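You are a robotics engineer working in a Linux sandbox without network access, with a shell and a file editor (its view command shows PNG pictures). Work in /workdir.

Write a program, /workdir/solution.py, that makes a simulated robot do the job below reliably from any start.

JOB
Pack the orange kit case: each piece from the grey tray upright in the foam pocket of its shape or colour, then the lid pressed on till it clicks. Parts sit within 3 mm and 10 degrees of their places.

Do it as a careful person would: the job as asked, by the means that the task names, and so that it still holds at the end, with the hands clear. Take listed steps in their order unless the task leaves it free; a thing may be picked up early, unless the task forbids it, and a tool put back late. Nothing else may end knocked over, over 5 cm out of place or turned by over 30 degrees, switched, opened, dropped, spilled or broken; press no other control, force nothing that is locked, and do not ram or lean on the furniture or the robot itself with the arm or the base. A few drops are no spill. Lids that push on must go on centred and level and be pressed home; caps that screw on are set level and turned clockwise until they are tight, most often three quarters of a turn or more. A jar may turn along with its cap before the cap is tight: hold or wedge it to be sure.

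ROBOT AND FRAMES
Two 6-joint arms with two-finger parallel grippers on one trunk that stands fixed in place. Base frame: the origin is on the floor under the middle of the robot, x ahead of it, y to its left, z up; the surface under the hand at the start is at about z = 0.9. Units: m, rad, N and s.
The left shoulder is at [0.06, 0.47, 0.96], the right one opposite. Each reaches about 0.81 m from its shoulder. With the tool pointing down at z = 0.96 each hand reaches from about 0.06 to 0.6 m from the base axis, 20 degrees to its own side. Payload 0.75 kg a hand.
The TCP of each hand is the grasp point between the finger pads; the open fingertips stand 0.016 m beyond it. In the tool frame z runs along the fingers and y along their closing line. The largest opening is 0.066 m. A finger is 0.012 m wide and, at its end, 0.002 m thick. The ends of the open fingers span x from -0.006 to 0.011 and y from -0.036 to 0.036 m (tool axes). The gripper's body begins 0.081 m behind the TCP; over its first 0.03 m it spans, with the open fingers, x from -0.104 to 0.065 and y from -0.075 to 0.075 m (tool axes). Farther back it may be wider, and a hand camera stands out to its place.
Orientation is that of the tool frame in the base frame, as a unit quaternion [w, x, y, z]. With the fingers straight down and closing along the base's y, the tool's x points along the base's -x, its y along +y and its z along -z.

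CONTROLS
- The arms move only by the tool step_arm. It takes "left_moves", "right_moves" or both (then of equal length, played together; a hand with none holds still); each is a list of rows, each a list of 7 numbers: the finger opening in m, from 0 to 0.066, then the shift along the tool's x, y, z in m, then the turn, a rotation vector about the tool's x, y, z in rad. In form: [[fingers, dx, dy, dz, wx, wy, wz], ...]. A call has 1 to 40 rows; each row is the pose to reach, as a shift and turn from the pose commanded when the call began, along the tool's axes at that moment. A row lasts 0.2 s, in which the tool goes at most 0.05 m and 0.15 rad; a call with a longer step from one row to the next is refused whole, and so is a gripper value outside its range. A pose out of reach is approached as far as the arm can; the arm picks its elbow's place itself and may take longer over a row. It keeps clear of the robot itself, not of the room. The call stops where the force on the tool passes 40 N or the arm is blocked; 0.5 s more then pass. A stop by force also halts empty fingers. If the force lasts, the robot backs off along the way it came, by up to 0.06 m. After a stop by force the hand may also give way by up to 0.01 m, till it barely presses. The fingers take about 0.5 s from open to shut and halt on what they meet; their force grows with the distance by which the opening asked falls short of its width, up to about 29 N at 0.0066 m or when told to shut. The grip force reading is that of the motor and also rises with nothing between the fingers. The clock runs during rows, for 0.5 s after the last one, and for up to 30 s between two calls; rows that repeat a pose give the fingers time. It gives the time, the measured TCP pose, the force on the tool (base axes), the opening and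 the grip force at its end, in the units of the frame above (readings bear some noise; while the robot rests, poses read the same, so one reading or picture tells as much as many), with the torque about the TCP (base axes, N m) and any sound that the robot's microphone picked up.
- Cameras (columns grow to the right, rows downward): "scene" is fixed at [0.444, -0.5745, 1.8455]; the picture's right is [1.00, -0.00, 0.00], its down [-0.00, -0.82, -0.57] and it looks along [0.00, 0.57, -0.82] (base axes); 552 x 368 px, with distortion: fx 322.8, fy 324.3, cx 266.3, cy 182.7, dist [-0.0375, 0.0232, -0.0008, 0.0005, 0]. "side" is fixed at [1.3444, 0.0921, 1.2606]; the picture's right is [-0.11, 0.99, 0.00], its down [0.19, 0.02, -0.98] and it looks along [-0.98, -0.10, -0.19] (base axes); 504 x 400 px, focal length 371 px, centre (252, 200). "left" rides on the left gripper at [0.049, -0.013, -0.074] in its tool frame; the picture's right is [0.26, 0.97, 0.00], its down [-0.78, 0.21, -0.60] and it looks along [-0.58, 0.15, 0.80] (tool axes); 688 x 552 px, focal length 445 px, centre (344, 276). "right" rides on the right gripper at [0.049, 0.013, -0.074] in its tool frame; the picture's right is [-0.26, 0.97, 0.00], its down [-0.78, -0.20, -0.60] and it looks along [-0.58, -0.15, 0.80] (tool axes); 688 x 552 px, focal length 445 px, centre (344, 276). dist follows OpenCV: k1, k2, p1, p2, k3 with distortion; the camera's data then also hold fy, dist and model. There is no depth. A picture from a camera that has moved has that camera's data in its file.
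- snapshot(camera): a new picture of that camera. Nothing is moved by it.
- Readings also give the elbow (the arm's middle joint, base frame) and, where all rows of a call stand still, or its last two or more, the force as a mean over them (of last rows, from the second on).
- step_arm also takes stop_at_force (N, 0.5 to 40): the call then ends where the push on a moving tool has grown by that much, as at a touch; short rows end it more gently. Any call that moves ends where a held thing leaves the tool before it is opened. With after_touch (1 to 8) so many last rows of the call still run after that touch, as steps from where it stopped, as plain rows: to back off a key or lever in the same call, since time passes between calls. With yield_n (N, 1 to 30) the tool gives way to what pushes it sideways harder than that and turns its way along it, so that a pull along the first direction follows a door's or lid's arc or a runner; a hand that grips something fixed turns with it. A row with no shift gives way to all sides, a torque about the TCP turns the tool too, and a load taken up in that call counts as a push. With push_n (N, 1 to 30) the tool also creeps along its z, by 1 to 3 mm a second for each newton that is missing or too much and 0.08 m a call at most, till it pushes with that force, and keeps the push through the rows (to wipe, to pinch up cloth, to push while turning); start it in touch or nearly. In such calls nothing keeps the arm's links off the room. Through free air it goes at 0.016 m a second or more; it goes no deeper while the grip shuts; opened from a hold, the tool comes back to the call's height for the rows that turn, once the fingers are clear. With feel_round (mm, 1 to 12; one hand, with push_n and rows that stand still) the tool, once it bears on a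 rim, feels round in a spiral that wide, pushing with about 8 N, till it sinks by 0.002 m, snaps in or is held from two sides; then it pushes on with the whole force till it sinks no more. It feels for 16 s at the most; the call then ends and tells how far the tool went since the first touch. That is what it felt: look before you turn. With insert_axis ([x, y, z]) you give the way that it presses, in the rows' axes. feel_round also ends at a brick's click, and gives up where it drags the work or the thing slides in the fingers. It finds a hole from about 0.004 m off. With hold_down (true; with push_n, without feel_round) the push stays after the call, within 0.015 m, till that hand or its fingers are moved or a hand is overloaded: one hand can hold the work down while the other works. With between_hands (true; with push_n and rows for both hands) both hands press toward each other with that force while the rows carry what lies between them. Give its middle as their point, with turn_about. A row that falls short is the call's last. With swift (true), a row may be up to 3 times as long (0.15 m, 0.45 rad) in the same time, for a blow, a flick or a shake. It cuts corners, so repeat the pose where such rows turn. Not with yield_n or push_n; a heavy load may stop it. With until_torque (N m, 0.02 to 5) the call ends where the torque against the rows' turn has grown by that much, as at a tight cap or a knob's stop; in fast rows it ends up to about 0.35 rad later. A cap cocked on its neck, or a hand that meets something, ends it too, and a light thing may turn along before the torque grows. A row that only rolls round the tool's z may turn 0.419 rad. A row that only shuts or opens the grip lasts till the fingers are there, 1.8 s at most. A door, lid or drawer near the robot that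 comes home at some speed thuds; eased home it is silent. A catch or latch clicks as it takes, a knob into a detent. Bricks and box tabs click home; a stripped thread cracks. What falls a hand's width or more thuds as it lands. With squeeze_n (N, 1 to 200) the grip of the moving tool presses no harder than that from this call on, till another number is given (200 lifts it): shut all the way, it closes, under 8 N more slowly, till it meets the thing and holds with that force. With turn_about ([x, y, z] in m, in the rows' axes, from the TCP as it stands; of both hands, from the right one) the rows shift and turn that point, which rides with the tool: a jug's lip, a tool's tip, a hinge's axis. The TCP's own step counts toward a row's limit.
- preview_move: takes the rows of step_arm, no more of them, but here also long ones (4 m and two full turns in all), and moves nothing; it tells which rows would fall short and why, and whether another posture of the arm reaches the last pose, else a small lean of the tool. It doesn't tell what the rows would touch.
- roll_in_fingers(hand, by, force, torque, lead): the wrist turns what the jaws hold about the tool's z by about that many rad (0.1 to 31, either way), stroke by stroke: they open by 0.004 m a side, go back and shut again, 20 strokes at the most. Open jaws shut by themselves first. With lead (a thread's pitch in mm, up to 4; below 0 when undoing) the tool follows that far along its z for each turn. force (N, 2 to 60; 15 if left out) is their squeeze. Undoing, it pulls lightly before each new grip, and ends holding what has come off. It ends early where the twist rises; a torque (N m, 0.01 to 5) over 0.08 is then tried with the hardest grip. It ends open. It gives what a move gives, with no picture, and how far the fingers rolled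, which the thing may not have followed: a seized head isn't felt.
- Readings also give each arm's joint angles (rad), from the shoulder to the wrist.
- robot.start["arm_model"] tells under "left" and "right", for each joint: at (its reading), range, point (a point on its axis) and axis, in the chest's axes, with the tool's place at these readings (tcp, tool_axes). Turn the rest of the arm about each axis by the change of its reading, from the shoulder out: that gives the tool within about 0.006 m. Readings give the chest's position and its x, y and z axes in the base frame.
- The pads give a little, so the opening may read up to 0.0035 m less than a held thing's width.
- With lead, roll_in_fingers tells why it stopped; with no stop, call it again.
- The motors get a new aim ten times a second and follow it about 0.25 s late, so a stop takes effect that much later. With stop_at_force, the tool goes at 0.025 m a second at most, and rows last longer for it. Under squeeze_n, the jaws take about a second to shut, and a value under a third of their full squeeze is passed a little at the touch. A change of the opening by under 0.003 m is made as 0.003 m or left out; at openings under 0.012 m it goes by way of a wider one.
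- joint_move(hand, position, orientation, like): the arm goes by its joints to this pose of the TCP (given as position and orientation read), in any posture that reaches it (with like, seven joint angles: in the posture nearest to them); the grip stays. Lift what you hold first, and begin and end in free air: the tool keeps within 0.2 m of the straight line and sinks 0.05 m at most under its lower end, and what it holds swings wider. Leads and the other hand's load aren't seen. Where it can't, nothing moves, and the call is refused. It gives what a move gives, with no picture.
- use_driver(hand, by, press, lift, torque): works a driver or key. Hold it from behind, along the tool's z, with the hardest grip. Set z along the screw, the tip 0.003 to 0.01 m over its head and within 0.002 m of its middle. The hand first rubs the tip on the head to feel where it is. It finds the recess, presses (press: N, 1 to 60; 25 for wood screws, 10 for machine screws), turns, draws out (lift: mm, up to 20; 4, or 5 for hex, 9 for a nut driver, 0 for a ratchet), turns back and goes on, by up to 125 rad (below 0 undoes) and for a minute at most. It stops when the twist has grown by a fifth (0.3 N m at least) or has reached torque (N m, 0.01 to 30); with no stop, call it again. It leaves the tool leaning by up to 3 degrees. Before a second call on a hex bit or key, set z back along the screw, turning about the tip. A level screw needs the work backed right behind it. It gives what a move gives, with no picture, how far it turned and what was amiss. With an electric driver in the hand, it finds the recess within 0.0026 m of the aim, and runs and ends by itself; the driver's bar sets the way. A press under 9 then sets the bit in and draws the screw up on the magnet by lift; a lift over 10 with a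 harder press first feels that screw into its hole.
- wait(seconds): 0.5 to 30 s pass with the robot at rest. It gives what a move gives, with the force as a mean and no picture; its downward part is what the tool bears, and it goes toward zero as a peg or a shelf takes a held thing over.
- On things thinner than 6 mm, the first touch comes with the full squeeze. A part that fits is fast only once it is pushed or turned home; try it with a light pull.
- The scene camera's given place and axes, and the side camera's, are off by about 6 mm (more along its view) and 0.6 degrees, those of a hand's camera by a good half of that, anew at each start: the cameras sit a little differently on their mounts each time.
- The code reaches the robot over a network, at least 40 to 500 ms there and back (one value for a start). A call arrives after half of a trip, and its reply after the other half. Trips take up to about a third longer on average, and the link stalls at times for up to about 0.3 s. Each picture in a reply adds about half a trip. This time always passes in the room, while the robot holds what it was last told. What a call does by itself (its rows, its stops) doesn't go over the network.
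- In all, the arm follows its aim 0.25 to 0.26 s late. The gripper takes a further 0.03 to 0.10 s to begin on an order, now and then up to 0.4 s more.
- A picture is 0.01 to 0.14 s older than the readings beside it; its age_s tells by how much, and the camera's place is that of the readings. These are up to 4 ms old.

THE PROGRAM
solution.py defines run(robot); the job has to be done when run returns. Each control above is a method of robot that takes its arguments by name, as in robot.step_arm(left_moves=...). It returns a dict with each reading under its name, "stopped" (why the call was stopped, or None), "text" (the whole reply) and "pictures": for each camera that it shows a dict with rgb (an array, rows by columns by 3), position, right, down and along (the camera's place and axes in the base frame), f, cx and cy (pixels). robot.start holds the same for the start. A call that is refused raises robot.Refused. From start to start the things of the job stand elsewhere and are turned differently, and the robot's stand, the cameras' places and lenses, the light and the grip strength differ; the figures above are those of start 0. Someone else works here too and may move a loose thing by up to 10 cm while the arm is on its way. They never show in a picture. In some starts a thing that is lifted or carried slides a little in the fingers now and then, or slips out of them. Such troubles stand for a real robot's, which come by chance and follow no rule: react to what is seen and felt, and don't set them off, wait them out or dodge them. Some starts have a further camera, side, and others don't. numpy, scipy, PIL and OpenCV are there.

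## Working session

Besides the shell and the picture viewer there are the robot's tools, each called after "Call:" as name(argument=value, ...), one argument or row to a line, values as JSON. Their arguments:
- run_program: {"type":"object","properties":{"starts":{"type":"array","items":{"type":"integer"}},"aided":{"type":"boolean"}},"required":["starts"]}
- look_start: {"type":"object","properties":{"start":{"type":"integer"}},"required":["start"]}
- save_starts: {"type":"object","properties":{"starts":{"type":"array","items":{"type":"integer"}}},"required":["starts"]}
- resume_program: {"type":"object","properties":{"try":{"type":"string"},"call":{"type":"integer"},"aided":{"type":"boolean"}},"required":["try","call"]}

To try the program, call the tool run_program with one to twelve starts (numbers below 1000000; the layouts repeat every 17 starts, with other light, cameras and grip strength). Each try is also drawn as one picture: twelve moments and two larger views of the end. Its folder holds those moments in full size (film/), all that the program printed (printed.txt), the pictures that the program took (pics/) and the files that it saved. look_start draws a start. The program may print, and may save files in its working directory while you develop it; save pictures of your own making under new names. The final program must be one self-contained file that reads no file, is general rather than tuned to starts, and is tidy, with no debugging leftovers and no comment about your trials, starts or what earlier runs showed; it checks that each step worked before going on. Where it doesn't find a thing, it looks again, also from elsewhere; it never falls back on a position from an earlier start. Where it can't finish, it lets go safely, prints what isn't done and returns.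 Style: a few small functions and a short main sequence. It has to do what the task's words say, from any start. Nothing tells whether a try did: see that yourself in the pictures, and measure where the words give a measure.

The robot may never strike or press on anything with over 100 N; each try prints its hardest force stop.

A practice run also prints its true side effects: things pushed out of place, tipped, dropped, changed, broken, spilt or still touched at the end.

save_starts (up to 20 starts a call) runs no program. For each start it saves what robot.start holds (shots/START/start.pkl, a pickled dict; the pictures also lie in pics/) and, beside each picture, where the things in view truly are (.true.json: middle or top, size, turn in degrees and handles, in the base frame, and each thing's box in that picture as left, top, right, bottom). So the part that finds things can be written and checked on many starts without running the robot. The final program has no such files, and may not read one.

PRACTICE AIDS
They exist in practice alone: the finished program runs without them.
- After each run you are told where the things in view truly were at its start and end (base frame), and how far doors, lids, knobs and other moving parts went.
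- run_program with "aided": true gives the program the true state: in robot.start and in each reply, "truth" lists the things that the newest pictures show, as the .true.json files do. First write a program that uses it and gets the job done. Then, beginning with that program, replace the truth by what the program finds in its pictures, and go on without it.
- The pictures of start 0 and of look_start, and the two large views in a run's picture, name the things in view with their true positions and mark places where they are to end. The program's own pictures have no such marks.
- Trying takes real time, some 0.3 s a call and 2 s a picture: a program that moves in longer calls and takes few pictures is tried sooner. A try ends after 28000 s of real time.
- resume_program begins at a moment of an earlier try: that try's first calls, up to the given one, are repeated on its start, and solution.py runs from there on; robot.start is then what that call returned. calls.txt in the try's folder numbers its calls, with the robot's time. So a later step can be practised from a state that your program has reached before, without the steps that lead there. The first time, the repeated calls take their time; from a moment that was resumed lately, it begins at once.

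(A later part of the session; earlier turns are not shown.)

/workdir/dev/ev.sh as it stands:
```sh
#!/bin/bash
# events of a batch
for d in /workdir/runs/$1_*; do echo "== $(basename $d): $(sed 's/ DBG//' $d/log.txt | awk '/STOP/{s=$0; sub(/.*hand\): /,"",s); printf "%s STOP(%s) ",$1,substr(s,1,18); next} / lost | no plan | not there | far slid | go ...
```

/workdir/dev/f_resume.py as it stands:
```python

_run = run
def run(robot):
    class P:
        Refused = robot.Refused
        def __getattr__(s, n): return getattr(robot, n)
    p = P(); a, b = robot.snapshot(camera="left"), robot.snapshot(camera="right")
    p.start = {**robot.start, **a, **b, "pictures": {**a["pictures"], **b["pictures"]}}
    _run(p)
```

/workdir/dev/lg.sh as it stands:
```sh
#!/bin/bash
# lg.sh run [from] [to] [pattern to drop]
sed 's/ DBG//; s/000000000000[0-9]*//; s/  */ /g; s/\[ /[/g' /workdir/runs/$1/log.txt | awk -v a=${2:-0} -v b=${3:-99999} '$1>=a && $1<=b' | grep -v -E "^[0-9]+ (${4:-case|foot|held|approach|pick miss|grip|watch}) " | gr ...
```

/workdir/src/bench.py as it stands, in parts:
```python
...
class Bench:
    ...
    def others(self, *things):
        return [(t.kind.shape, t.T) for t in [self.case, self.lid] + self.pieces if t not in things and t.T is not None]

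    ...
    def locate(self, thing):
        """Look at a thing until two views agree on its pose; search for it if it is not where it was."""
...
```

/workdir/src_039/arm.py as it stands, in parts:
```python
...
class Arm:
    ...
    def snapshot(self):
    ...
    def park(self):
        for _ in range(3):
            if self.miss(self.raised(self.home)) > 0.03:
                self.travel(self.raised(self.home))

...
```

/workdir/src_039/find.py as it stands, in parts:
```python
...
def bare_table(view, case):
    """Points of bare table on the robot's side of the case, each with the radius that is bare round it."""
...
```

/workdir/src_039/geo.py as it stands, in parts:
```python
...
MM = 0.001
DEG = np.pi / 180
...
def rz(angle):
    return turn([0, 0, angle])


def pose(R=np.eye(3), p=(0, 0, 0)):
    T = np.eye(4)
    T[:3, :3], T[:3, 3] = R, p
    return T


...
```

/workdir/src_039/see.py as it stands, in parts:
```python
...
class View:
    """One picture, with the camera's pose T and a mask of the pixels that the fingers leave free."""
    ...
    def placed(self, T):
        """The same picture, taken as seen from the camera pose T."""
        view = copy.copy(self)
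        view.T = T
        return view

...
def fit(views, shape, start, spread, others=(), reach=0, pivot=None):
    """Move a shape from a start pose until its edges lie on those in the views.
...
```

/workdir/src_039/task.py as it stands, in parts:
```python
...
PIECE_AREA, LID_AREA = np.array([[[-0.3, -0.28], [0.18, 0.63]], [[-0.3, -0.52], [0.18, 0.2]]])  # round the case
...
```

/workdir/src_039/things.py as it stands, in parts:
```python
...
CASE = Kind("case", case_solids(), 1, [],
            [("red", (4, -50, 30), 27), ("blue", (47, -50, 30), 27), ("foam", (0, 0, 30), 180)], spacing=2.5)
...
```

Call:
resume_program(
  try="039_start90",
  call=288,
)

```text
start 90: the program ran to its end; ended at 1105 s after 73 calls; force stops 0; side effects: none; picture: runs/040_start90/film.png
truly, at the start (base frame, m): trial meter middle [0.488, 0.325, 0.927], turned -70.0 degrees; spare battery pack middle [0.367, 0.203, 0.929], turned 31.0 degrees; sealant bottle middle [0.472, 0.447, 0.926], turned -97.0 degrees; pipe union middle [0.428, 0.202, 0.927], turned 171.0 degrees; pipe union middle [0.399, 0.264, 0.927], turned -139.0 degrees; hot line transmitter middle [0.497, 0.18, 0.93], turned 74.0 degrees; cold line transmitter middle [0.421, 0.363, 0.93], turned 147.0 degrees; radio module middle [0.314, 0.227, 0.926], turned -15.0 degrees; orange case lid middle [0.476, -0.306, 0.938], turned 61.0 degrees; kit goods tray middle [0.425, 0.282, 0.905], turned -90.0 degrees; flash button middle [0.577, -0.593, 0.943], slid to -0.0 (shut 0.0, open 0.002); programmer lid middle [0.65, -0.55, 0.959], turned to -0.0 degrees (shut 0.0, open 105.0); orange kit case middle [0.465, -0.03, 0.915], turned -90.0 degrees; board programmer middle [0.635,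 -0.55, 0.927], turned -90.0 degrees; printed meter cover middle [0.684, 0.197, 0.928], turned 3.0 degrees
truly, at the end (base frame, m): trial meter middle [0.503, 0.018, 0.933], turned -90.0 degrees; spare battery pack middle [0.502, -0.071, 0.935], turned -90.0 degrees; sealant bottle middle [0.503, -0.119, 0.936], turned -142.0 degrees; pipe union middle [0.434, 0.059, 0.933], turned 172.0 degrees; pipe union middle [0.435, 0.013, 0.933], turned -139.0 degrees; hot line transmitter middle [0.434, -0.034, 0.936], turned 63.0 degrees; cold line transmitter middle [0.434, -0.076, 0.936], turned 132.0 degrees; radio module middle [0.373, 0.149, 0.915], turned 118.0 degrees; orange case lid middle [0.476, -0.306, 0.938], turned 61.0 degrees; flash button middle [0.577, -0.593, 0.943], slid to -0.0 (shut 0.0, open 0.002); failed resin print middle [0.577, 0.614, 0.917], turned -65.0 degrees; kit goods tray middle [0.425, 0.282, 0.905], turned -90.0 degrees; programmer lid middle [0.65, -0.55, 0.959], turned to -0.0 degrees (shut 0.0, open 105.0); board programmer middle [0.635, -0.55, 0.927], turned -90.0 degrees; hand pump plunger middle [0.666, -0.71, 1.022], slid to -0.0 (shut 0.0, open 0.035)
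truly, parts that move: flash button slides from 0 (shut) to 2 (open) mm: -0 at the start, -0 to -0 on the way, -0 at the end; programmer lid turns from 0 (shut) to 105 (open) degrees: -0 at the start, -0 to -0 on the way, -0 at the end; hand pump plunger slides from 0 (shut) to 35 (open) mm: -0 at the start, -0 to -0 on the way, -0 at the end; brass union nut turns from 0 (shut) to 360 (open) degrees: 0 at the start, 0 to 0 on the way, 0 at the end
Not in place: meter, battery, sealant, hot transmitter, cold transmitter, radio, union, union, lid
calls 71 real 286
```

```bash
cd /workdir/dev; cat > mkresume.py <<'E'
"""mkresume.py RUN loose-indices...: snippet that skips the calibration"""
import sys,re
run=sys.argv[1]; loose=[int(x) for x in sys.argv[2:]]; E={}
for l in open(f'/workdir/runs/{run}/log.txt'):
    if 'calibrate' in l: v=[[float(y) for y in x.split()] for x in re.findall(r'\[(.*?)\]',l)]; E['right' in l]=v
open('f_r.py','w').write(open('f_resume.py').read()+f'''
def prepare(bench):
    for k, v in {E}.items(): bench.arms[k].errors = np.r_[np.array(v[0])*DEG, np.array(v[1])*MM, np.array(v[2])*DEG, np.array(v[3])*MM]
    case = bench.case.T = pose(rz(-90*DEG), [*np.array(v[5])*MM, .9]); bench.lid.area = case[:2, 3] + LID_AREA
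    for k, p in enumerate(bench.pieces):
        p.area = case[:2, 3] + PIECE_AREA
        if k not in {loose}: p.T, p.packed = case @ p.seat, True
    for arm in bench.arms: arm.park()
    scene = View(bench.robot.snapshot(camera="scene")["pictures"]["scene"]); seen = fit([scene], CASE.shape, case, [.01,.01,.03,.01,.01,.002], bench.others(bench.case), 20)
    bench.bare = bare_table(scene.placed(case @ inv(seen.T) @ scene.T), case); bench.locate(bench.lid)
    return True
''')
E
python mkresume.py 039_start90 5; python build.py 3500 f_r.py
```

```text
(no output)
```

Call:
resume_program(
  try="039_start90",
  call=288,
)

```text
start 90: the program ran to its end; ended at 1057 s after 92 calls; force stops 0; side effects: none; picture: runs/041_start90/film.png
truly, at the start (base frame, m): trial meter middle [0.488, 0.325, 0.927], turned -70.0 degrees; spare battery pack middle [0.367, 0.203, 0.929], turned 31.0 degrees; sealant bottle middle [0.472, 0.447, 0.926], turned -97.0 degrees; pipe union middle [0.428, 0.202, 0.927], turned 171.0 degrees; pipe union middle [0.399, 0.264, 0.927], turned -139.0 degrees; hot line transmitter middle [0.497, 0.18, 0.93], turned 74.0 degrees; cold line transmitter middle [0.421, 0.363, 0.93], turned 147.0 degrees; radio module middle [0.314, 0.227, 0.926], turned -15.0 degrees; orange case lid middle [0.476, -0.306, 0.938], turned 61.0 degrees; kit goods tray middle [0.425, 0.282, 0.905], turned -90.0 degrees; flash button middle [0.577, -0.593, 0.943], slid to -0.0 (shut 0.0, open 0.002); programmer lid middle [0.65, -0.55, 0.959], turned to -0.0 degrees (shut 0.0, open 105.0); orange kit case middle [0.465, -0.03, 0.915], turned -90.0 degrees; board programmer middle [0.635, -0.55, 0.927], turned -90.0 degrees; printed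 meter cover middle [0.684, 0.197, 0.928], turned 3.0 degrees
truly, at the end (base frame, m): trial meter middle [0.502, 0.017, 0.933], turned -90.0 degrees; spare battery pack middle [0.502, -0.072, 0.935], turned -90.0 degrees; sealant bottle middle [0.503, -0.12, 0.936], turned -142.0 degrees; pipe union middle [0.434, 0.059, 0.933], turned 172.0 degrees; pipe union middle [0.435, 0.012, 0.933], turned -139.0 degrees; hot line transmitter middle [0.434, -0.034, 0.936], turned 63.0 degrees; cold line transmitter middle [0.434, -0.077, 0.936], turned 132.0 degrees; radio module middle [0.435, -0.12, 0.936], turned -89.0 degrees; orange case lid middle [0.464, -0.03, 0.96], turned 90.0 degrees; flash button middle [0.577, -0.593, 0.943], slid to -0.0 (shut 0.0, open 0.002); failed resin print middle [0.577, 0.614, 0.917], turned -65.0 degrees; kit goods tray middle [0.429, 0.28, 0.905], turned -92.0 degrees; programmer lid middle [0.65, -0.55, 0.959], turned to -0.0 degrees (shut 0.0, open 105.0); board programmer middle [0.635, -0.55, 0.927], turned -90.0 degrees; hand pump plunger middle [0.666, -0.71, 1.022], slid to -0.0 (shut 0.0, open 0.035)
truly, parts that move: flash button slides from 0 (shut) to 2 (open) mm: -0 at the start, -0 to -0 on the way, -0 at the end; programmer lid turns from 0 (shut) to 105 (open) degrees: -0 at the start, -0 to -0 on the way, -0 at the end; brass union nut turns from 0 (shut) to 360 (open) degrees: 0 at the start, 0 to 0 on the way, 0 at the end; hand pump plunger slides from 0 (shut) to 35 (open) mm: -0 at the start, -0 to -0 on the way, -0 at the end
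The case is packed and its lid has clicked shut.
calls 90 real 225
```

```bash
cd /workdir/dev; ./lg.sh 041_start90 0 200 "case|foot|seated|press|far" | cut -c1-120 | head -60
```

```text
9 found lid [474. -306.9 935.9] 1 0.63 403
11 locate lid 0.61 380 True [474.4 -306.9 936.3] 0.0
11 found radio [366.8 156.2 907.8] 92 0.63 214
13 locate radio 0.69 160 True [371.7 150.7 913. ] 88.9
13 hop radio left slant 60 0.022 17.3 False [319.4 -122.6]
17 approach 0.77 94 [-0.2 0.1 0.1 -1.2 -1.6 -1.1]
21 pick miss [1.6 -1.3 2.9]
23 grip 0.0211 0.022 30.5 [1.5 -1.5 6.6]
25 held radio 0.55 0.68 123 [0.2 -6.5 -1.5 4.7 -0.7 -4.4]
27 held radio 0.68 0.68 120 [-0.2 0.3 0.2 0.2 -0.2 -2. ]
29 set down [-2.6 -1.8 0.5]
34 locate radio 0.75 220 False [321.2 -121. 921.8] 1.4
36 locate radio 0.75 220 True [319.1 -122.9 926.3] 0.0
36 hop radio right slant 5 0.022 5.2 True [433.4 -120.6]
38 approach 0.7 219 [-0.1 0.5 0.6 0.6 1.7 -2.3]
40 pick miss [-0.6 0.1 1.4]
41 grip 0.0211 0.022 29.8 [-0.9 -0.5 0.7]
43 held radio 0.6 0.61 135 [-0.2 0.1 0. 0.5 -0.5 -0.3]
45 held radio 0.65 0.66 136 [0.3 -0.4 -0.1 0.9 0.1 -1.1]
47 held radio 0.62 0.62 136 [0. -0.2 -0.1 0.1 0. -0.5]
62 locate lid 0.75 431 True [475. -306.8 936.7] 0.0
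62 hop lid right slant 30 0.014 6.1 True [463.7 -29.8]
64 approach 0.62 178 [-0.7 -1.3 -0.3 -1. 0.4 -0.5]
66 pick miss [-0.5 0.2 -0.8]
67 grip 0.0152 0.014 29.5 [-1. 0.2 -1.6]
69 held lid 0.3 0.32 105 [0.2 -0. -0.4 0.5 -0.4 -1. ]
76 watch 0.72 0.72 418 [0.1 0.2 0.2 -1.1 0.7 0.6]
76 rim [0.6 -1.2 71.8] [71.8 71.3 72.2 71.8]
79 watch 0.55 0.55 388 [0.2 0.2 0.1 -0.2 0.4 -0.2]
79 rim [-4.3 -2.3 42.6] [35.5 43. 42.2 49.6]
81 watch 0.53 0.53 384 [-1.5 2.1 0. -2.8 5.4 2.7]
81 rim [-7. -1.9 28.6] [29.5 26.8 30.3 27.6]
85 heard: snap
90 The case is packed and its lid has clicked shut.
```

```bash
cd /workdir/dev; python build.py 4500
```

```text
(no output)
```

Call:
run_program(
  starts=[92,93,94,95,96,97,98,99,100,101,102,103],
)

```text
start 92: the program ran to its end; ended at 940 s after 376 calls; force stops 0; side effects: none; picture: runs/042_start92/film.png
truly, at the start (base frame, m): trial meter middle [0.419, 0.322, 0.927], turned -93.0 degrees; spare battery pack middle [0.454, 0.116, 0.929], turned -57.0 degrees; sealant bottle middle [0.33, 0.4, 0.926], turned -15.0 degrees; pipe union middle [0.429, 0.179, 0.927], turned -18.0 degrees; pipe union middle [0.481, 0.205, 0.927], turned -96.0 degrees; hot line transmitter middle [0.501, 0.07, 0.926], turned -166.0 degrees; cold line transmitter middle [0.367, 0.349, 0.93], turned 171.0 degrees; radio module middle [0.503, 0.322, 0.93], turned -7.0 degrees; orange case lid middle [0.394, -0.384, 0.936], turned -72.0 degrees; kit goods tray middle [0.425, 0.233, 0.905], turned -90.0 degrees; flash button middle [0.577, -0.643, 0.943], slid to -0.0 (shut 0.0, open 0.002); programmer lid middle [0.65, -0.6, 0.959], turned to -0.0 degrees (shut 0.0, open 105.0); printed meter cover middle [0.665, 0.123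, 0.928], turned 2.0 degrees; board programmer middle [0.635, -0.6, 0.927], turned -90.0 degrees; orange kit case middle [0.465, -0.08, 0.915], turned -90.0 degrees; failed resin print middle [0.577, 0.564, 0.917], turned -65.0 degrees
truly, at the end (base frame, m): trial meter middle [0.503, -0.032, 0.933], turned 90.0 degrees; spare battery pack middle [0.502, -0.122, 0.935], turned -90.0 degrees; sealant bottle middle [0.502, -0.17, 0.936], turned -64.0 degrees; pipe union middle [0.434, 0.011, 0.933], turned -20.0 degrees; pipe union middle [0.434, -0.037, 0.933], turned -113.0 degrees; hot line transmitter middle [0.434, -0.084, 0.936], turned 179.0 degrees; cold line transmitter middle [0.434, -0.126, 0.936], turned 124.0 degrees; radio module middle [0.434, -0.169, 0.936], turned -1.0 degrees; orange case lid middle [0.464, -0.08, 0.96], turned 90.0 degrees; failed resin print middle [0.577, 0.564, 0.917], turned -65.0 degrees; back nuts drawer middle [0.618, 0.7, 1.027], slid to 0.0 (shut 0.0, open 0.105); programmer lid middle [0.65, -0.6, 0.959], turned to -0.0 degrees (shut 0.0, open 105.0); board programmer middle [0.635, -0.6, 0.927], turned -90.0 degrees; top tool drawer middle [0.499, 0.68, 0.779], slid to 0.0 (shut 0.0, open 0.475)
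truly, parts that move: flash button slides from 0 (shut) to 2 (open) mm: -0 at the start, -0 to -0 on the way, -0 at the end; programmer lid turns from 0 (shut) to 105 (open) degrees: -0 at the start, -0 to -0 on the way, -0 at the end; back nuts drawer slides from 0 (shut) to 105 (open) mm: 0 at the start, 0 to 0 on the way, 0 at the end; top tool drawer slides from 0 (shut) to 475 (open) mm: 0 at the start, 0 to 0 on the way, 0 at the end; meter power button slides from 0 (shut) to 1 (open) mm: -0 at the start, -0 to -0 on the way, -0 at the end; hand pump plunger slides from 0 (shut) to 35 (open) mm: -0 at the start, -0 to -0 on the way, -0 at the end; brass union nut turns from 0 (shut) to 360 (open) degrees: 0 at the start, 0 to 0 on the way, 0 at the end; logger rocker switch turns from -11 (shut) to 11 (open) degrees: -11 at the start, -11 to -11 on the way, -11 at the end
The case is packed and its lid has clicked shut.
calls 376 real 1373

start 93: the program ran to its end; ended at 811 s after 343 calls; force stops 0; side effects: none; picture: runs/042_start93/film.png
truly, at the start (base frame, m): trial meter middle [0.506, 0.266, 0.927], turned -90.0 degrees; spare battery pack middle [0.441, 0.107, 0.929], turned 163.0 degrees; sealant bottle middle [0.392, 0.326, 0.93], turned -73.0 degrees; pipe union middle [0.509, 0.151, 0.927], turned -90.0 degrees; pipe union middle [0.413, 0.201, 0.927], turned -90.0 degrees; hot line transmitter middle [0.579, 0.17, 0.926], turned 122.0 degrees; cold line transmitter middle [0.463, 0.018, 0.926], turned 48.0 degrees; radio module middle [0.455, 0.152, 0.93], turned -113.0 degrees; orange case lid middle [0.445, -0.422, 0.936], turned -2.0 degrees; kit goods tray middle [0.461, 0.196, 0.905], turned -90.0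 degrees; orange kit case middle [0.515, -0.13, 0.915], turned -90.0 degrees
truly, at the end (base frame, m): trial meter middle [0.552, -0.082, 0.933], turned -90.0 degrees; spare battery pack middle [0.553, -0.172, 0.935], turned 90.0 degrees; sealant bottle middle [0.552, -0.22, 0.936], turned -117.0 degrees; pipe union middle [0.485, -0.087, 0.933], turned -45.0 degrees; pipe union middle [0.484, -0.04, 0.933], turned -141.0 degrees; hot line transmitter middle [0.485, -0.134, 0.936], turned 125.0 degrees; cold line transmitter middle [0.484, -0.177, 0.936], turned 34.0 degrees; radio module middle [0.486, -0.22, 0.936], turned -91.0 degrees; orange case lid middle [0.515, -0.13, 0.96], turned 90.0 degrees; flash button middle [0.627, -0.693, 0.943], slid to -0.0 (shut 0.0, open 0.002)
truly, parts that move: flash button slides from 0 (shut) to 2 (open) mm: -0 at the start, -0 to -0 on the way, -0 at the end; programmer lid turns from 0 (shut) to 105 (open) degrees: -0 at the start, -0 to -0 on the way, -0 at the end; brass union nut turns from 0 (shut) to 360 (open) degrees: 0 at the start, 0 to 0 on the way, 0 at the end; spacers drawer slides from 0 (shut) to 105 (open) mm: 0 at the start, 0 to 0 on the way, 0 at the end; spare drawer slides from 0 (shut) to 105 (open) mm: 0 at the start, 0 to 0 on the way, 0 at the end; filters drawer slides from 0 (shut) to 105 (open) mm: 0 at the start, 0 to 0 on the way, 0 at the end; back nuts drawer slides from 0 (shut) to 105 (open) mm: 0 at the start, 0 to 0 on the way, 0 at the end
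The case is packed and its lid has clicked shut.
calls 343 real 1124

start 94: the program ran to its end; ended at 863 s after 362 calls; force stops 0; side effects: none; picture: runs/042_start94/film.png
truly, at the start (base frame, m): trial meter middle [0.489, 0.33, 0.927], turned -108.0 degrees; spare battery pack middle [0.447, 0.152, 0.929], turned -74.0 degrees; sealant bottle middle [0.415, 0.261, 0.93], turned 123.0 degrees; pipe union middle [0.494, 0.233, 0.927], turned -111.0 degrees; pipe union middle [0.381, 0.146, 0.927], turned -115.0 degrees; hot line transmitter middle [0.404, 0.203, 0.93], turned -111.0 degrees; cold line transmitter middle [0.397, 0.07, 0.926], turned 134.0 degrees; radio module middle [0.338, 0.08, 0.926], turned 93.0 degrees; orange case lid middle [0.488, -0.324, 0.938], turned 174.0 degrees; kit goods tray middle [0.434, 0.246, 0.905], turned -88.0 degrees; orange kit case middle [0.465, -0.08, 0.915], turned -90.0 degrees
truly, at the end (base frame, m): trial meter middle [0.502, -0.032, 0.933], turned -90.0 degrees; spare battery pack middle [0.504, -0.123, 0.935], turned -90.0 degrees; sealant bottle middle [0.504, -0.17, 0.936], turned 108.0 degrees; pipe union middle [0.436, -0.038, 0.933], turned -140.0 degrees; pipe union middle [0.435, 0.011, 0.933], turned -116.0 degrees; hot line transmitter middle [0.436, -0.083, 0.936], turned -96.0 degrees; cold line transmitter middle [0.436, -0.126, 0.936], turned 121.0 degrees; radio module middle [0.435, -0.169, 0.936], turned 92.0 degrees; orange case lid middle [0.465, -0.08, 0.96], turned -90.0 degrees; failed resin print middle [0.577, 0.564, 0.917], turned -65.0 degrees; back nuts drawer middle [0.618, 0.7, 1.027], slid to 0.0 (shut 0.0, open 0.105); programmer lid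 middle [0.649, -0.6, 0.959], turned to -0.0 degrees (shut 0.0, open 105.0); kit goods tray middle [0.434, 0.246, 0.905], turned -88.0 degrees; board programmer middle [0.635, -0.6, 0.927], turned -90.0 degrees
truly, parts that move: back nuts drawer slides from 0 (shut) to 105 (open) mm: 0 at the start, 0 to 0 on the way, 0 at the end; spare drawer slides from 0 (shut) to 105 (open) mm: 0 at the start, 0 to 0 on the way, 0 at the end; programmer lid turns from 0 (shut) to 105 (open) degrees: -0 at the start, -0 to -0 on the way, -0 at the end; meter power button slides from 0 (shut) to 1 (open) mm: -0 at the start, -0 to -0 on the way, -0 at the end; hand pump plunger slides from 0 (shut) to 35 (open) mm: -0 at the start, -0 to -0 on the way, -0 at the end; flash button slides from 0 (shut) to 2 (open) mm: -0 at the start, -0 to -0 on the way, -0 at the end; brass union nut turns from 0 (shut) to 360 (open) degrees: 0 at the start, 0 to 0 on the way, 0 at the end; logger rocker switch turns from -11 (shut) to 11 (open) degrees: -11 at the start, -11 to -11 on the way, -11 at the end
The case is packed and its lid has clicked shut.
calls 362 real 1291

start 95: the program ran to its end; ended at 912 s after 405 calls; force stops 0; side effects: none; picture: runs/042_start95/film.png
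truly, at the start (base frame, m): trial meter middle [0.433, 0.378, 0.927], turned -12.0 degrees; spare battery pack middle [0.373, 0.255, 0.929], turned -98.0 degrees; sealant bottle middle [0.414, 0.473, 0.93], turned -94.0 degrees; pipe union middle [0.498, 0.306, 0.927], turned -94.0 degrees; pipe union middle [0.42, 0.308, 0.927], turned 48.0 degrees; hot line transmitter middle [0.507, 0.232, 0.93], turned 43.0 degrees; cold line transmitter middle [0.555, 0.351, 0.92], turned 67.0 degrees; radio module middle [0.443, 0.169, 0.926], turned -173.0 degrees; orange case lid middle [0.467, -0.348, 0.936], turned 179.0 degrees; kit goods tray middle [0.453, 0.355, 0.905], turned -94.0 degrees; flash button middle [0.627, -0.543, 0.943], slid to -0.0 (shut 0.0, open 0.002); programmer lid middle [0.7, -0.5, 0.959], turned to -0.0 degrees (shut 0.0, open 105.0)
truly, at the end (base frame, m): trial meter middle [0.55, 0.067, 0.933], turned -90.0 degrees; spare battery pack middle [0.551, -0.024, 0.935], turned 91.0 degrees; sealant bottle middle [0.552, -0.071, 0.936], turned -140.0 degrees; pipe union middle [0.482, 0.059, 0.933], turned -123.0 degrees; pipe union middle [0.481, 0.108, 0.933], turned 18.0 degrees; hot line transmitter middle [0.483, 0.014, 0.936], turned 20.0 degrees; cold line transmitter middle [0.483, -0.029, 0.936], turned 175.0 degrees; radio module middle [0.485, -0.071, 0.936], turned 92.0 degrees; orange case lid middle [0.513, 0.018, 0.96], turned -89.0 degrees; kit goods tray middle [0.452, 0.355, 0.905], turned -94.0 degrees; flash button middle [0.627, -0.543, 0.943], slid to -0.0 (shut 0.0, open 0.002); failed resin print middle [0.627, 0.664, 0.917], turned -65.0 degrees
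truly, parts that move: flash button slides from 0 (shut) to 2 (open) mm: -0 at the start, -0 to -0 on the way, -0 at the end; programmer lid turns from 0 (shut) to 105 (open) degrees: -0 at the start, -0 to -0 on the way, -0 at the end; hand pump plunger slides from 0 (shut) to 35 (open) mm: -0 at the start, -0 to -0 on the way, -0 at the end; red vent tap turns from 0 (shut) to 90 (open) degrees: 90 at the start, 90 to 90 on the way, 90 at the end; brass union nut turns from 0 (shut) to 360 (open) degrees: 0 at the start, 0 to 0 on the way, 0 at the end; meter power button slides from 0 (shut) to 1 (open) mm: -0 at the start, -0 to -0 on the way, -0 at the end; back nuts drawer slides from 0 (shut) to 105 (open) mm: 0 at the start, 0 to 0 on the way, 0 at the end; board test button slides from 0 (shut) to 0 (open) mm: -0 at the start, -0 to -0 on the way, -0 at the end
The case is packed and its lid has clicked shut.
calls 405 real 1390

start 96: the program ran to its end; ended at 811 s after 346 calls; force stops 0; side effects: none; picture: runs/042_start96/film.png
truly, at the start (base frame, m): trial meter middle [0.558, 0.42, 0.927], turned -79.0 degrees; spare battery pack middle [0.516, 0.301, 0.929], turned -5.0 degrees; sealant bottle middle [0.474, 0.499, 0.926], turned 62.0 degrees; pipe union middle [0.572, 0.315, 0.927], turned -65.0 degrees; pipe union middle [0.539, 0.228, 0.927], turned -6.0 degrees; hot line transmitter middle [0.631, 0.285, 0.927], turned 73.0 degrees; cold line transmitter middle [0.496, 0.167, 0.926], turned -134.0 degrees; radio module middle [0.415, 0.474, 0.926], turned 26.0 degrees; orange case lid middle [0.501, -0.282, 0.936], turned -5.0 degrees; kit goods tray middle [0.525, 0.332, 0.905], turned -90.0 degrees;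 orange kit case middle [0.565, 0.02, 0.915], turned -90.0 degrees; flash button middle [0.677, -0.543, 0.943], slid to -0.0 (shut 0.0, open 0.002)
truly, at the end (base frame, m): trial meter middle [0.57, 0.065, 0.933], turned -89.0 degrees; spare battery pack middle [0.571, -0.024, 0.935], turned -89.0 degrees; sealant bottle middle [0.572, -0.072, 0.936], turned 10.0 degrees; pipe union middle [0.503, 0.059, 0.933], turned -93.0 degrees; pipe union middle [0.503, 0.107, 0.933], turned -21.0 degrees; hot line transmitter middle [0.503, 0.013, 0.936], turned 57.0 degrees; cold line transmitter middle [0.504, -0.029, 0.936], turned -119.0 degrees; radio module middle [0.504, -0.072, 0.936], turned 1.0 degrees; orange case lid middle [0.533, 0.017, 0.96], turned 91.0 degrees; kit goods tray middle [0.525, 0.332, 0.905], turned -90.0 degrees
truly, parts that move: flash button slides from 0 (shut) to 2 (open) mm: -0 at the start, -0 to -0 on the way, -0 at the end; programmer lid turns from 0 (shut) to 105 (open) degrees: -0 at the start, -0 to -0 on the way, -0 at the end; hand pump plunger slides from 0 (shut) to 35 (open) mm: -0 at the start, -0 to -0 on the way, -0 at the end; red vent tap turns from 0 (shut) to 90 (open) degrees: 90 at the start, 90 to 90 on the way, 90 at the end; brass union nut turns from 0 (shut) to 360 (open) degrees: 0 at the start, 0 to 0 on the way, 0 at the end; meter power button slides from 0 (shut) to 1 (open) mm: -0 at the start, -0 to -0 on the way, -0 at the end; left double base unit door turns from 0 (shut) to 108 (open) degrees: 0 at the start, 0 to 0 on the way, 0 at the end; back nuts drawer slides from 0 (shut) to 105 (open) mm: 0 at the start, 0 to 0 on the way, 0 at the end
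The case is packed and its lid has clicked shut.
calls 346 real 1221

start 97: the program ran to its end; ended at 961 s after 349 calls; force stops 0; side effects: none; picture: runs/042_start97/film.png
truly, at the start (base frame, m): trial meter middle [0.446, 0.325, 0.927], turned 64.0 degrees; spare battery pack middle [0.361, 0.151, 0.929], turned 88.0 degrees; sealant bottle middle [0.348, 0.315, 0.93], turned -35.0 degrees; pipe union middle [0.473, 0.187, 0.927], turned -90.0 degrees; pipe union middle [0.378, 0.222, 0.927], turned 170.0 degrees; hot line transmitter middle [0.316, 0.198, 0.926], turned -98.0 degrees; cold line transmitter middle [0.316, 0.381, 0.926], turned -87.0 degrees; radio module middle [0.469, 0.113, 0.93], turned -108.0 degrees; orange case lid middle [0.415, -0.411, 0.936], turned 67.0 degrees; kit goods tray middle [0.425, 0.232, 0.905], turned -90.0 degrees; flash button middle [0.577, -0.643, 0.943], slid to -0.0 (shut 0.0, open 0.002); printed meter cover middle [0.665, 0.123, 0.928], turned 2.0 degrees; orange kit case middle [0.465, -0.08, 0.915], turned -90.0 degrees; programmer lid middle [0.65, -0.6, 0.959], turned to -0.0 degrees (shut 0.0, open 105.0); board programmer middle [0.635, -0.6, 0.927], turned -90.0 degrees; failed resin print middle [0.577, 0.564, 0.917], turned -65.0 degrees
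truly, at the end (base frame, m): trial meter middle [0.503, -0.032, 0.933], turned -90.0 degrees; spare battery pack middle [0.502, -0.123, 0.935], turned 90.0 degrees; sealant bottle middle [0.503, -0.171, 0.936], turned -63.0 degrees; pipe union middle [0.435, -0.038, 0.933], turned -122.0 degrees; pipe union middle [0.434, 0.009, 0.933], turned 149.0 degrees; hot line transmitter middle [0.434, -0.085, 0.936], turned -158.0 degrees; cold line transmitter middle [0.435, -0.128, 0.936], turned -147.0 degrees; radio module middle [0.436, -0.17, 0.936], turned -90.0 degrees; orange case lid middle [0.465, -0.08, 0.96], turned 90.0 degrees; flash button middle [0.577, -0.643, 0.943], slid to -0.0 (shut 0.0, open 0.002); failed resin print middle [0.577, 0.564, 0.917], turned -65.0 degrees; programmer lid middle [0.65, -0.6, 0.959], turned to -0.0 degrees (shut 0.0, open 105.0); board programmer middle [0.635, -0.6, 0.927], turned -90.0 degrees; kit goods tray middle [0.425, 0.232, 0.905], turned -90.0 degrees
truly, parts that move: flash button slides from 0 (shut) to 2 (open) mm: -0 at the start, -0 to -0 on the way, -0 at the end; programmer lid turns from 0 (shut) to 105 (open) degrees: -0 at the start, -0 to -0 on the way, -0 at the end; spacers drawer slides from 0 (shut) to 105 (open) mm: 0 at the start, 0 to 0 on the way, 0 at the end; spare drawer slides from 0 (shut) to 105 (open) mm: 0 at the start, 0 to 0 on the way, 0 at the end; brass union nut turns from 0 (shut) to 360 (open) degrees: 0 at the start, 0 to 0 on the way, 0 at the end; logger rocker switch turns from -11 (shut) to 11 (open) degrees: -11 at the start, -11 to -11 on the way, -11 at the end; back nuts drawer slides from 0 (shut) to 105 (open) mm: 0 at the start, 0 to 0 on the way, 0 at the end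; meter power button slides from 0 (shut) to 1 (open) mm: -0 at the start, -0 to -0 on the way, -0 at the end
The case is packed and its lid has clicked shut.
calls 349 real 1284

start 98: the program ran to its end; ended at 884 s after 381 calls; force stops 0; side effects: none; picture: runs/042_start98/film.png
truly, at the start (base frame, m): trial meter middle [0.534, 0.394, 0.927], turned -87.0 degrees; spare battery pack middle [0.479, 0.329, 0.929], turned 36.0 degrees; sealant bottle middle [0.428, 0.277, 0.93], turned -55.0 degrees; pipe union middle [0.427, 0.199, 0.927], turned -43.0 degrees; pipe union middle [0.502, 0.194, 0.927], turned 74.0 degrees; hot line transmitter middle [0.49, 0.281, 0.93], turned -175.0 degrees; cold line transmitter middle [0.573, 0.278, 0.93], turned -78.0 degrees; radio module middle [0.481, 0.414, 0.93], turned 104.0 degrees; orange case lid middle [0.496, -0.325, 0.936], turned -166.0 degrees; kit goods tray middle [0.493, 0.322, 0.905], turned -87.0 degrees; orange kit case middle [0.565, 0.02, 0.915], turned -90.0 degrees; flash button middle [0.677, -0.543, 0.943], slid to -0.0 (shut 0.0, open 0.002)
truly, at the end (base frame, m): trial meter middle [0.572, 0.062, 0.933], turned -91.0 degrees; spare battery pack middle [0.57, -0.028, 0.935], turned -91.0 degrees; sealant bottle middle [0.569, -0.076, 0.936], turned -86.0 degrees; pipe union middle [0.504, 0.058, 0.933], turned -45.0 degrees; pipe union middle [0.506, 0.105, 0.933], turned 58.0 degrees; hot line transmitter middle [0.503, 0.012, 0.936], turned 169.0 degrees; cold line transmitter middle [0.503, -0.031, 0.936], turned -96.0 degrees; radio module middle [0.502, -0.076, 0.936], turned 89.0 degrees; orange case lid middle [0.533, 0.015, 0.96], turned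 -91.0 degrees; kit goods tray middle [0.494, 0.322, 0.905], turned -87.0 degrees
truly, parts that move: flash button slides from 0 (shut) to 2 (open) mm: -0 at the start, -0 to -0 on the way, -0 at the end; programmer lid turns from 0 (shut) to 105 (open) degrees: -0 at the start, -0 to -0 on the way, -0 at the end; brass union nut turns from 0 (shut) to 360 (open) degrees: 0 at the start, 0 to 0 on the way, 0 at the end; meter power button slides from 0 (shut) to 1 (open) mm: -0 at the start, -0 to -0 on the way, -0 at the end; hand pump plunger slides from 0 (shut) to 35 (open) mm: -0 at the start, -0 to -0 on the way, -0 at the end; left double base unit door turns from 0 (shut) to 108 (open) degrees: 0 at the start, 0 to 0 on the way, 0 at the end; back nuts drawer slides from 0 (shut) to 105 (open) mm: 0 at the start, 0 to 0 on the way, 0 at the end
The case is packed and its lid has clicked shut.
calls 381 real 1291

start 99: the program ran to its end; ended at 1125 s after 434 calls; force stops 0; side effects: none; picture: runs/042_start99/film.png
truly, at the start (base frame, m): trial meter middle [0.588, 0.323, 0.927], turned 99.0 degrees; spare battery pack middle [0.564, 0.138, 0.929], turned 140.0 degrees; sealant bottle middle [0.479, 0.357, 0.93], turned -84.0 degrees; pipe union middle [0.596, 0.217, 0.927], turned 93.0 degrees; pipe union middle [0.487, 0.185, 0.927], turned -94.0 degrees; hot line transmitter middle [0.547, 0.226, 0.93], turned -123.0 degrees; cold line transmitter middle [0.484, 0.302, 0.93], turned -84.0 degrees; radio module middle [0.5, 0.135, 0.93], turned -165.0 degrees; orange case lid middle [0.57, -0.385, 0.936], turned 86.0 degrees; orange kit case middle [0.615, -0.08, 0.915], turned -90.0 degrees; kit goods tray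 middle [0.538, 0.247, 0.905], turned -84.0 degrees
truly, at the end (base frame, m): trial meter middle [0.621, -0.037, 0.933], turned 90.0 degrees; spare battery pack middle [0.62, -0.127, 0.935], turned 89.0 degrees; sealant bottle middle [0.618, -0.175, 0.936], turned -101.0 degrees; pipe union middle [0.553, -0.042, 0.933], turned 108.0 degrees; pipe union middle [0.553, 0.006, 0.933], turned -94.0 degrees; hot line transmitter middle [0.552, -0.089, 0.936], turned -153.0 degrees; cold line transmitter middle [0.552, -0.132, 0.936], turned -114.0 degrees; radio module middle [0.551, -0.175, 0.936], turned -90.0 degrees; orange case lid middle [0.583, -0.085, 0.96], turned 89.0 degrees
truly, parts that move: brass union nut turns from 0 (shut) to 360 (open) degrees: 0 at the start, 0 to 0 on the way, 0 at the end; programmer lid turns from 0 (shut) to 105 (open) degrees: -0 at the start, -0 to -0 on the way, -0 at the end; back nuts drawer slides from 0 (shut) to 105 (open) mm: 0 at the start, 0 to 0 on the way, 0 at the end; spacers drawer slides from 0 (shut) to 105 (open) mm: 0 at the start, 0 to 0 on the way, 0 at the end; logger rocker switch turns from -11 (shut) to 11 (open) degrees: -11 at the start, -11 to -11 on the way, -11 at the end; spare drawer slides from 0 (shut) to 105 (open) mm: 0 at the start, 0 to 0 on the way, 0 at the end; left double base unit door turns from 0 (shut) to 108 (open) degrees: 0 at the start, 0 to 0 on the way, 0 at the end; meter power button slides from 0 (shut) to 1 (open) mm: -0 at the start, -0 to -0 on the way, -0 at the end
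The case is packed and its lid has clicked shut.
calls 434 real 1553

start 100: the program ran to its end; ended at 892 s after 361 calls; force stops 0; side effects: none; picture: runs/042_start100/film.png
truly, at the start (base frame, m): trial meter middle [0.47, 0.302, 0.927], turned -90.0 degrees; spare battery pack middle [0.356, 0.157, 0.929], turned 155.0 degrees; sealant bottle middle [0.363, 0.362, 0.93], turned -134.0 degrees; pipe union middle [0.397, 0.29, 0.927], turned -160.0 degrees; pipe union middle [0.425, 0.202, 0.927], turned -173.0 degrees; hot line transmitter middle [0.466, 0.149, 0.93], turned 11.0 degrees; cold line transmitter middle [0.531, 0.204, 0.927], turned -20.0 degrees; radio module middle [0.533, 0.136, 0.928], turned -150.0 degrees; orange case lid middle [0.46, -0.337, 0.938], turned -2.0 degrees; kit goods tray middle [0.425, 0.232, 0.905], turned -90.0 degrees; flash button middle [0.577, -0.643, 0.943], slid to -0.0 (shut 0.0, open 0.002); orange kit case middle [0.465, -0.08, 0.915], turned -90.0 degrees; programmer lid middle [0.65, -0.6, 0.959], turned to -0.0 degrees (shut 0.0, open 105.0); board programmer middle [0.635, -0.6, 0.927], turned -90.0 degrees; printed meter cover middle [0.665, 0.123, 0.928], turned 3.0 degrees
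truly, at the end (base frame, m): trial meter middle [0.501, -0.032, 0.933], turned -90.0 degrees; spare battery pack middle [0.501, -0.123, 0.935], turned 90.0 degrees; sealant bottle middle [0.499, -0.171, 0.936], turned -177.0 degrees; pipe union middle [0.433, 0.011, 0.933], turned -176.0 degrees; pipe union middle [0.432, -0.038, 0.933], turned -176.0 degrees; hot line transmitter middle [0.432, -0.083, 0.936], turned 25.0 degrees; cold line transmitter middle [0.433, -0.127, 0.936], turned -96.0 degrees; radio module middle [0.432, -0.171, 0.936], turned -179.0 degrees; orange case lid middle [0.463, -0.08, 0.96], turned 90.0 degrees; flash button middle [0.577, -0.643, 0.943], slid to -0.0 (shut 0.0, open 0.002); failed resin print middle [0.577, 0.564, 0.917], turned -65.0 degrees; programmer lid middle [0.65, -0.6, 0.959], turned to -0.0 degrees (shut 0.0, open 105.0); board programmer middle [0.635, -0.6, 0.927], turned -90.0 degrees
truly, parts that move: flash button slides from 0 (shut) to 2 (open) mm: -0 at the start, -0 to -0 on the way, -0 at the end; programmer lid turns from 0 (shut) to 105 (open) degrees: -0 at the start, -0 to -0 on the way, -0 at the end; spacers drawer slides from 0 (shut) to 105 (open) mm: 0 at the start, 0 to 0 on the way, 0 at the end; spare drawer slides from 0 (shut) to 105 (open) mm: 0 at the start, 0 to 0 on the way, 0 at the end; brass union nut turns from 0 (shut) to 360 (open) degrees: 0 at the start, 0 to 0 on the way, 0 at the end; logger rocker switch turns from -11 (shut) to 11 (open) degrees: -11 at the start, -11 to -11 on the way, -11 at the end; meter power button slides from 0 (shut) to 1 (open) mm: -0 at the start, -0 to -0 on the way, -0 at the end; back nuts drawer slides from 0 (shut) to 105 (open) mm: 0 at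 the start, 0 to 0 on the way, 0 at the end
The case is packed and its lid has clicked shut.
calls 361 real 1292

start 101: the program ran to its end; ended at 1178 s after 402 calls; force stops 0; side effects: none; picture: runs/042_start101/film.png
truly, at the start (base frame, m): trial meter middle [0.454, 0.376, 0.927], turned 52.0 degrees; spare battery pack middle [0.369, 0.195, 0.929], turned -76.0 degrees; sealant bottle middle [0.356, 0.34, 0.93], turned -174.0 degrees; pipe union middle [0.473, 0.237, 0.927], turned -90.0 degrees; pipe union middle [0.396, 0.279, 0.927], turned -81.0 degrees; hot line transmitter middle [0.483, 0.171, 0.93], turned -169.0 degrees; cold line transmitter middle [0.44, 0.172, 0.93], turned 69.0 degrees; radio module middle [0.285, 0.212, 0.911], turned 180.0 degrees; orange case lid middle [0.41, -0.36, 0.936], turned 91.0 degrees; kit goods tray middle [0.425, 0.282, 0.905], turned -90.0 degrees; flash button middle [0.577, -0.593, 0.943], slid to -0.0 (shut 0.0, open 0.002); programmer lid middle [0.65, -0.55, 0.959], turned to -0.0 degrees (shut 0.0, open 105.0); board programmer middle [0.635, -0.55, 0.927], turned -90.0 degrees; printed meter cover middle [0.665, 0.173, 0.928], turned 2.0 degrees; orange kit case middle [0.465, -0.03, 0.915], turned -90.0 degrees; failed resin print middle [0.577, 0.614, 0.917], turned -65.0 degrees
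truly, at the end (base frame, m): trial meter middle [0.502, 0.012, 0.933], turned 90.0 degrees; spare battery pack middle [0.502, -0.078, 0.935], turned -90.0 degrees; sealant bottle middle [0.5, -0.125, 0.936], turned 157.0 degrees; pipe union middle [0.434, 0.008, 0.933], turned -109.0 degrees; pipe union middle [0.433, 0.055, 0.933], turned -97.0 degrees; hot line transmitter middle [0.434, -0.039, 0.936], turned 130.0 degrees; cold line transmitter middle [0.433, -0.081, 0.936], turned -6.0 degrees; radio module middle [0.433, -0.125, 0.936], turned -4.0 degrees; orange case lid middle [0.463, -0.035, 0.96], turned 90.0 degrees; flash button middle [0.577, -0.593, 0.943], slid to -0.0 (shut 0.0, open 0.002); failed resin print middle [0.577, 0.614, 0.917], turned -65.0 degrees; kit goods tray middle [0.425, 0.282, 0.905], turned -90.0 degrees; programmer lid middle [0.65, -0.55, 0.959], turned to -0.0 degrees (shut 0.0, open 105.0); board programmer middle [0.635, -0.55, 0.927], turned -90.0 degrees; hand pump plunger middle [0.666, -0.71, 1.022], slid to -0.0 (shut 0.0, open 0.035)
truly, parts that move: flash button slides from 0 (shut) to 2 (open) mm: -0 at the start, -0 to -0 on the way, -0 at the end; programmer lid turns from 0 (shut) to 105 (open) degrees: -0 at the start, -0 to -0 on the way, -0 at the end; spacers drawer slides from 0 (shut) to 105 (open) mm: 0 at the start, 0 to 0 on the way, 0 at the end; brass union nut turns from 0 (shut) to 360 (open) degrees: 0 at the start, 0 to 0 on the way, 0 at the end; hand pump plunger slides from 0 (shut) to 35 (open) mm: -0 at the start, -0 to -0 on the way, -0 at the end; logger rocker switch turns from -11 (shut) to 11 (open) degrees: -11 at the start, -11 to -11 on the way, -11 at the end; board test button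 slides from 0 (shut) to 0 (open) mm: -0 at the start, -0 to -0 on the way, -0 at the end; meter power button slides from 0 (shut) to 1 (open) mm: -0 at the start, -0 to -0 on the way, -0 at the end
The case is packed and its lid has clicked shut.
calls 402 real 1675

start 102: the program ran to its end; ended at 936 s after 379 calls; force stops 0; side effects: none; picture: runs/042_start102/film.png
truly, at the start (base frame, m): trial meter middle [0.52, 0.402, 0.927], turned -90.0 degrees; spare battery pack middle [0.423, 0.212, 0.929], turned 16.0 degrees; sealant bottle middle [0.364, 0.484, 0.926], turned 164.0 degrees; pipe union middle [0.488, 0.303, 0.927], turned 18.0 degrees; pipe union middle [0.425, 0.36, 0.927], turned 96.0 degrees; hot line transmitter middle [0.523, 0.246, 0.93], turned 139.0 degrees; cold line transmitter middle [0.461, 0.458, 0.93], turned 98.0 degrees; radio module middle [0.43, 0.41, 0.93], turned 149.0 degrees; orange case lid middle [0.541, -0.264, 0.938], turned 63.0 degrees; kit goods tray middle [0.475, 0.332, 0.905], turned -90.0 degrees; flash button middle [0.627, -0.543, 0.943], slid to -0.0 (shut 0.0, open 0.002); failed resin print middle [0.627, 0.664, 0.917], turned -65.0 degrees; programmer lid middle [0.7, -0.5, 0.959], turned to -0.0 degrees (shut 0.0, open 105.0)
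truly, at the end (base frame, m): trial meter middle [0.553, 0.068, 0.933], turned -89.0 degrees; spare battery pack middle [0.553, -0.022, 0.935], turned 90.0 degrees; sealant bottle middle [0.552, -0.071, 0.936], turned 101.0 degrees; pipe union middle [0.485, 0.061, 0.933], turned -7.0 degrees; pipe union middle [0.485, 0.11, 0.933], turned 22.0 degrees; hot line transmitter middle [0.485, 0.014, 0.936], turned 106.0 degrees; cold line transmitter middle [0.485, -0.029, 0.936], turned -85.0 degrees; radio module middle [0.486, -0.071, 0.936], turned 180.0 degrees; orange case lid middle [0.515, 0.019, 0.96], turned 90.0 degrees; kit goods tray middle [0.475, 0.332, 0.905], turned -90.0 degrees; flash button middle [0.627, -0.543, 0.943], slid to -0.0 (shut 0.0, open 0.002); failed resin print middle [0.627, 0.664, 0.917], turned -65.0 degrees
truly, parts that move: flash button slides from 0 (shut) to 2 (open) mm: -0 at the start, -0 to -0 on the way, -0 at the end; programmer lid turns from 0 (shut) to 105 (open) degrees: -0 at the start, -0 to -0 on the way, -0 at the end; brass union nut turns from 0 (shut) to 360 (open) degrees: 0 at the start, 0 to 0 on the way, 0 at the end; meter power button slides from 0 (shut) to 1 (open) mm: -0 at the start, -0 to -0 on the way, -0 at the end; back nuts drawer slides from 0 (shut) to 105 (open) mm: 0 at the start, 0 to 0 on the way, 0 at the end; spacers drawer slides from 0 (shut) to 105 (open) mm: 0 at the start, 0 to 0 on the way, 0 at the end; spare drawer slides from 0 (shut) to 105 (open) mm: 0 at the start, 0 to 0 on the way, 0 at the end; board test button slides from 0 (shut) to 0 (open) mm: -0 at the start, -0 to -0 on the way, -0 at the end
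The case is packed and its lid has clicked shut.
calls 379 real 1365

start 103: the program ran to its end; ended at 833 s after 353 calls; force stops 0; side effects: none; picture: runs/042_start103/film.png
truly, at the start (base frame, m): trial meter middle [0.516, 0.344, 0.927], turned -87.0 degrees; spare battery pack middle [0.405, 0.222, 0.929], turned -94.0 degrees; sealant bottle middle [0.438, 0.372, 0.93], turned 92.0 degrees; pipe union middle [0.525, 0.196, 0.927], turned 115.0 degrees; pipe union middle [0.466, 0.17, 0.927], turned -90.0 degrees; hot line transmitter middle [0.47, 0.286, 0.93], turned -94.0 degrees; cold line transmitter middle [0.468, 0.228, 0.93], turned -55.0 degrees; radio module middle [0.58, 0.286, 0.926], turned 94.0 degrees; orange case lid middle [0.574, -0.343, 0.938], turned -178.0 degrees; kit goods tray middle [0.474, 0.272, 0.905], turned -87.0 degrees; orange kit case middle [0.515, -0.03, 0.915], turned -90.0 degrees; printed meter cover middle [0.715, 0.173, 0.928], turned 2.0 degrees
truly, at the end (base frame, m): trial meter middle [0.556, 0.018, 0.933], turned -90.0 degrees; spare battery pack middle [0.554, -0.071, 0.935], turned 90.0 degrees; sealant bottle middle [0.555, -0.12, 0.936], turned 62.0 degrees; pipe union middle [0.486, 0.06, 0.933], turned 100.0 degrees; pipe union middle [0.486, 0.013, 0.933], turned -106.0 degrees; hot line transmitter middle [0.486, -0.034, 0.936], turned -154.0 degrees; cold line transmitter middle [0.487, -0.077, 0.936], turned -24.0 degrees; radio module middle [0.487, -0.12, 0.936], turned 91.0 degrees; orange case lid middle [0.517, -0.029, 0.96], turned -90.0 degrees; kit goods tray middle [0.474, 0.272, 0.905], turned -87.0 degrees
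truly, parts that move: flash button slides from 0 (shut) to 2 (open) mm: -0 at the start, -0 to -0 on the way, -0 at the end; board test button slides from 0 (shut) to 0 (open) mm: -0 at the start, -0 to -0 on the way, -0 at the end; programmer lid turns from 0 (shut) to 105 (open) degrees: -0 at the start, -0 to -0 on the way, -0 at the end; hand pump plunger slides from 0 (shut) to 35 (open) mm: -0 at the start, -0 to -0 on the way, -0 at the end; red vent tap turns from 0 (shut) to 90 (open) degrees: 90 at the start, 90 to 90 on the way, 90 at the end; brass union nut turns from 0 (shut) to 360 (open) degrees: 0 at the start, 0 to 0 on the way, 0 at the end
The case is packed and its lid has clicked shut.
calls 353 real 1186
```

```bash
cd /workdir/dev; sed -i 's/| gone |/| gone | too wide |/' ev.sh; ./ev.sh 042
```

```text
== 042_start100: 277 STOP(the held thing lef) 277 heard: thud ; 278 lost union ; 356 heard: snap ;  hops=13
== 042_start101: 62 STOP(the held thing lef) 63 lost meter ; 163 gone radio 0.15; 214 gone union 0.07; 281 STOP(it sank and bears ) 397 heard: snap ;  hops=13
== 042_start102: 374 heard: snap ;  hops=12
== 042_start103: 348 heard: snap ;  hops=13
== 042_start92: 60 STOP(the held thing lef) 61 lost meter ; 76 far slid 0.9; 182 gone union 0.06; 289 STOP(the held thing lef) 290 lost union ; 371 heard: snap ;  hops=14
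== 042_start93: 99 gone cold transm; 338 heard: snap ;  hops=12
== 042_start94: 357 heard: snap ;  hops=12
== 042_start95: 92 STOP(the held thing lef) 92 heard: thud ; 93 lost battery ; 112 STOP(the held thing lef) 113 lost hot transm; 228 STOP(the held thing lef) 229 lost battery ; 318 STOP(the held thing lef) 319 lost battery ; 400 heard: snap ;  hops=16
== 042_start96: 341 heard: snap ;  hops=12
== 042_start97: 208 gone radio 0.23; 344 heard: snap ;  hops=12
== 042_start98: 126 gone union 0.14; 143 gone radio 0.21; 376 heard: snap ;  hops=13
== 042_start99: 57 gone union 0.16; 373 not there union; 429 heard: snap ;  hops=15
```

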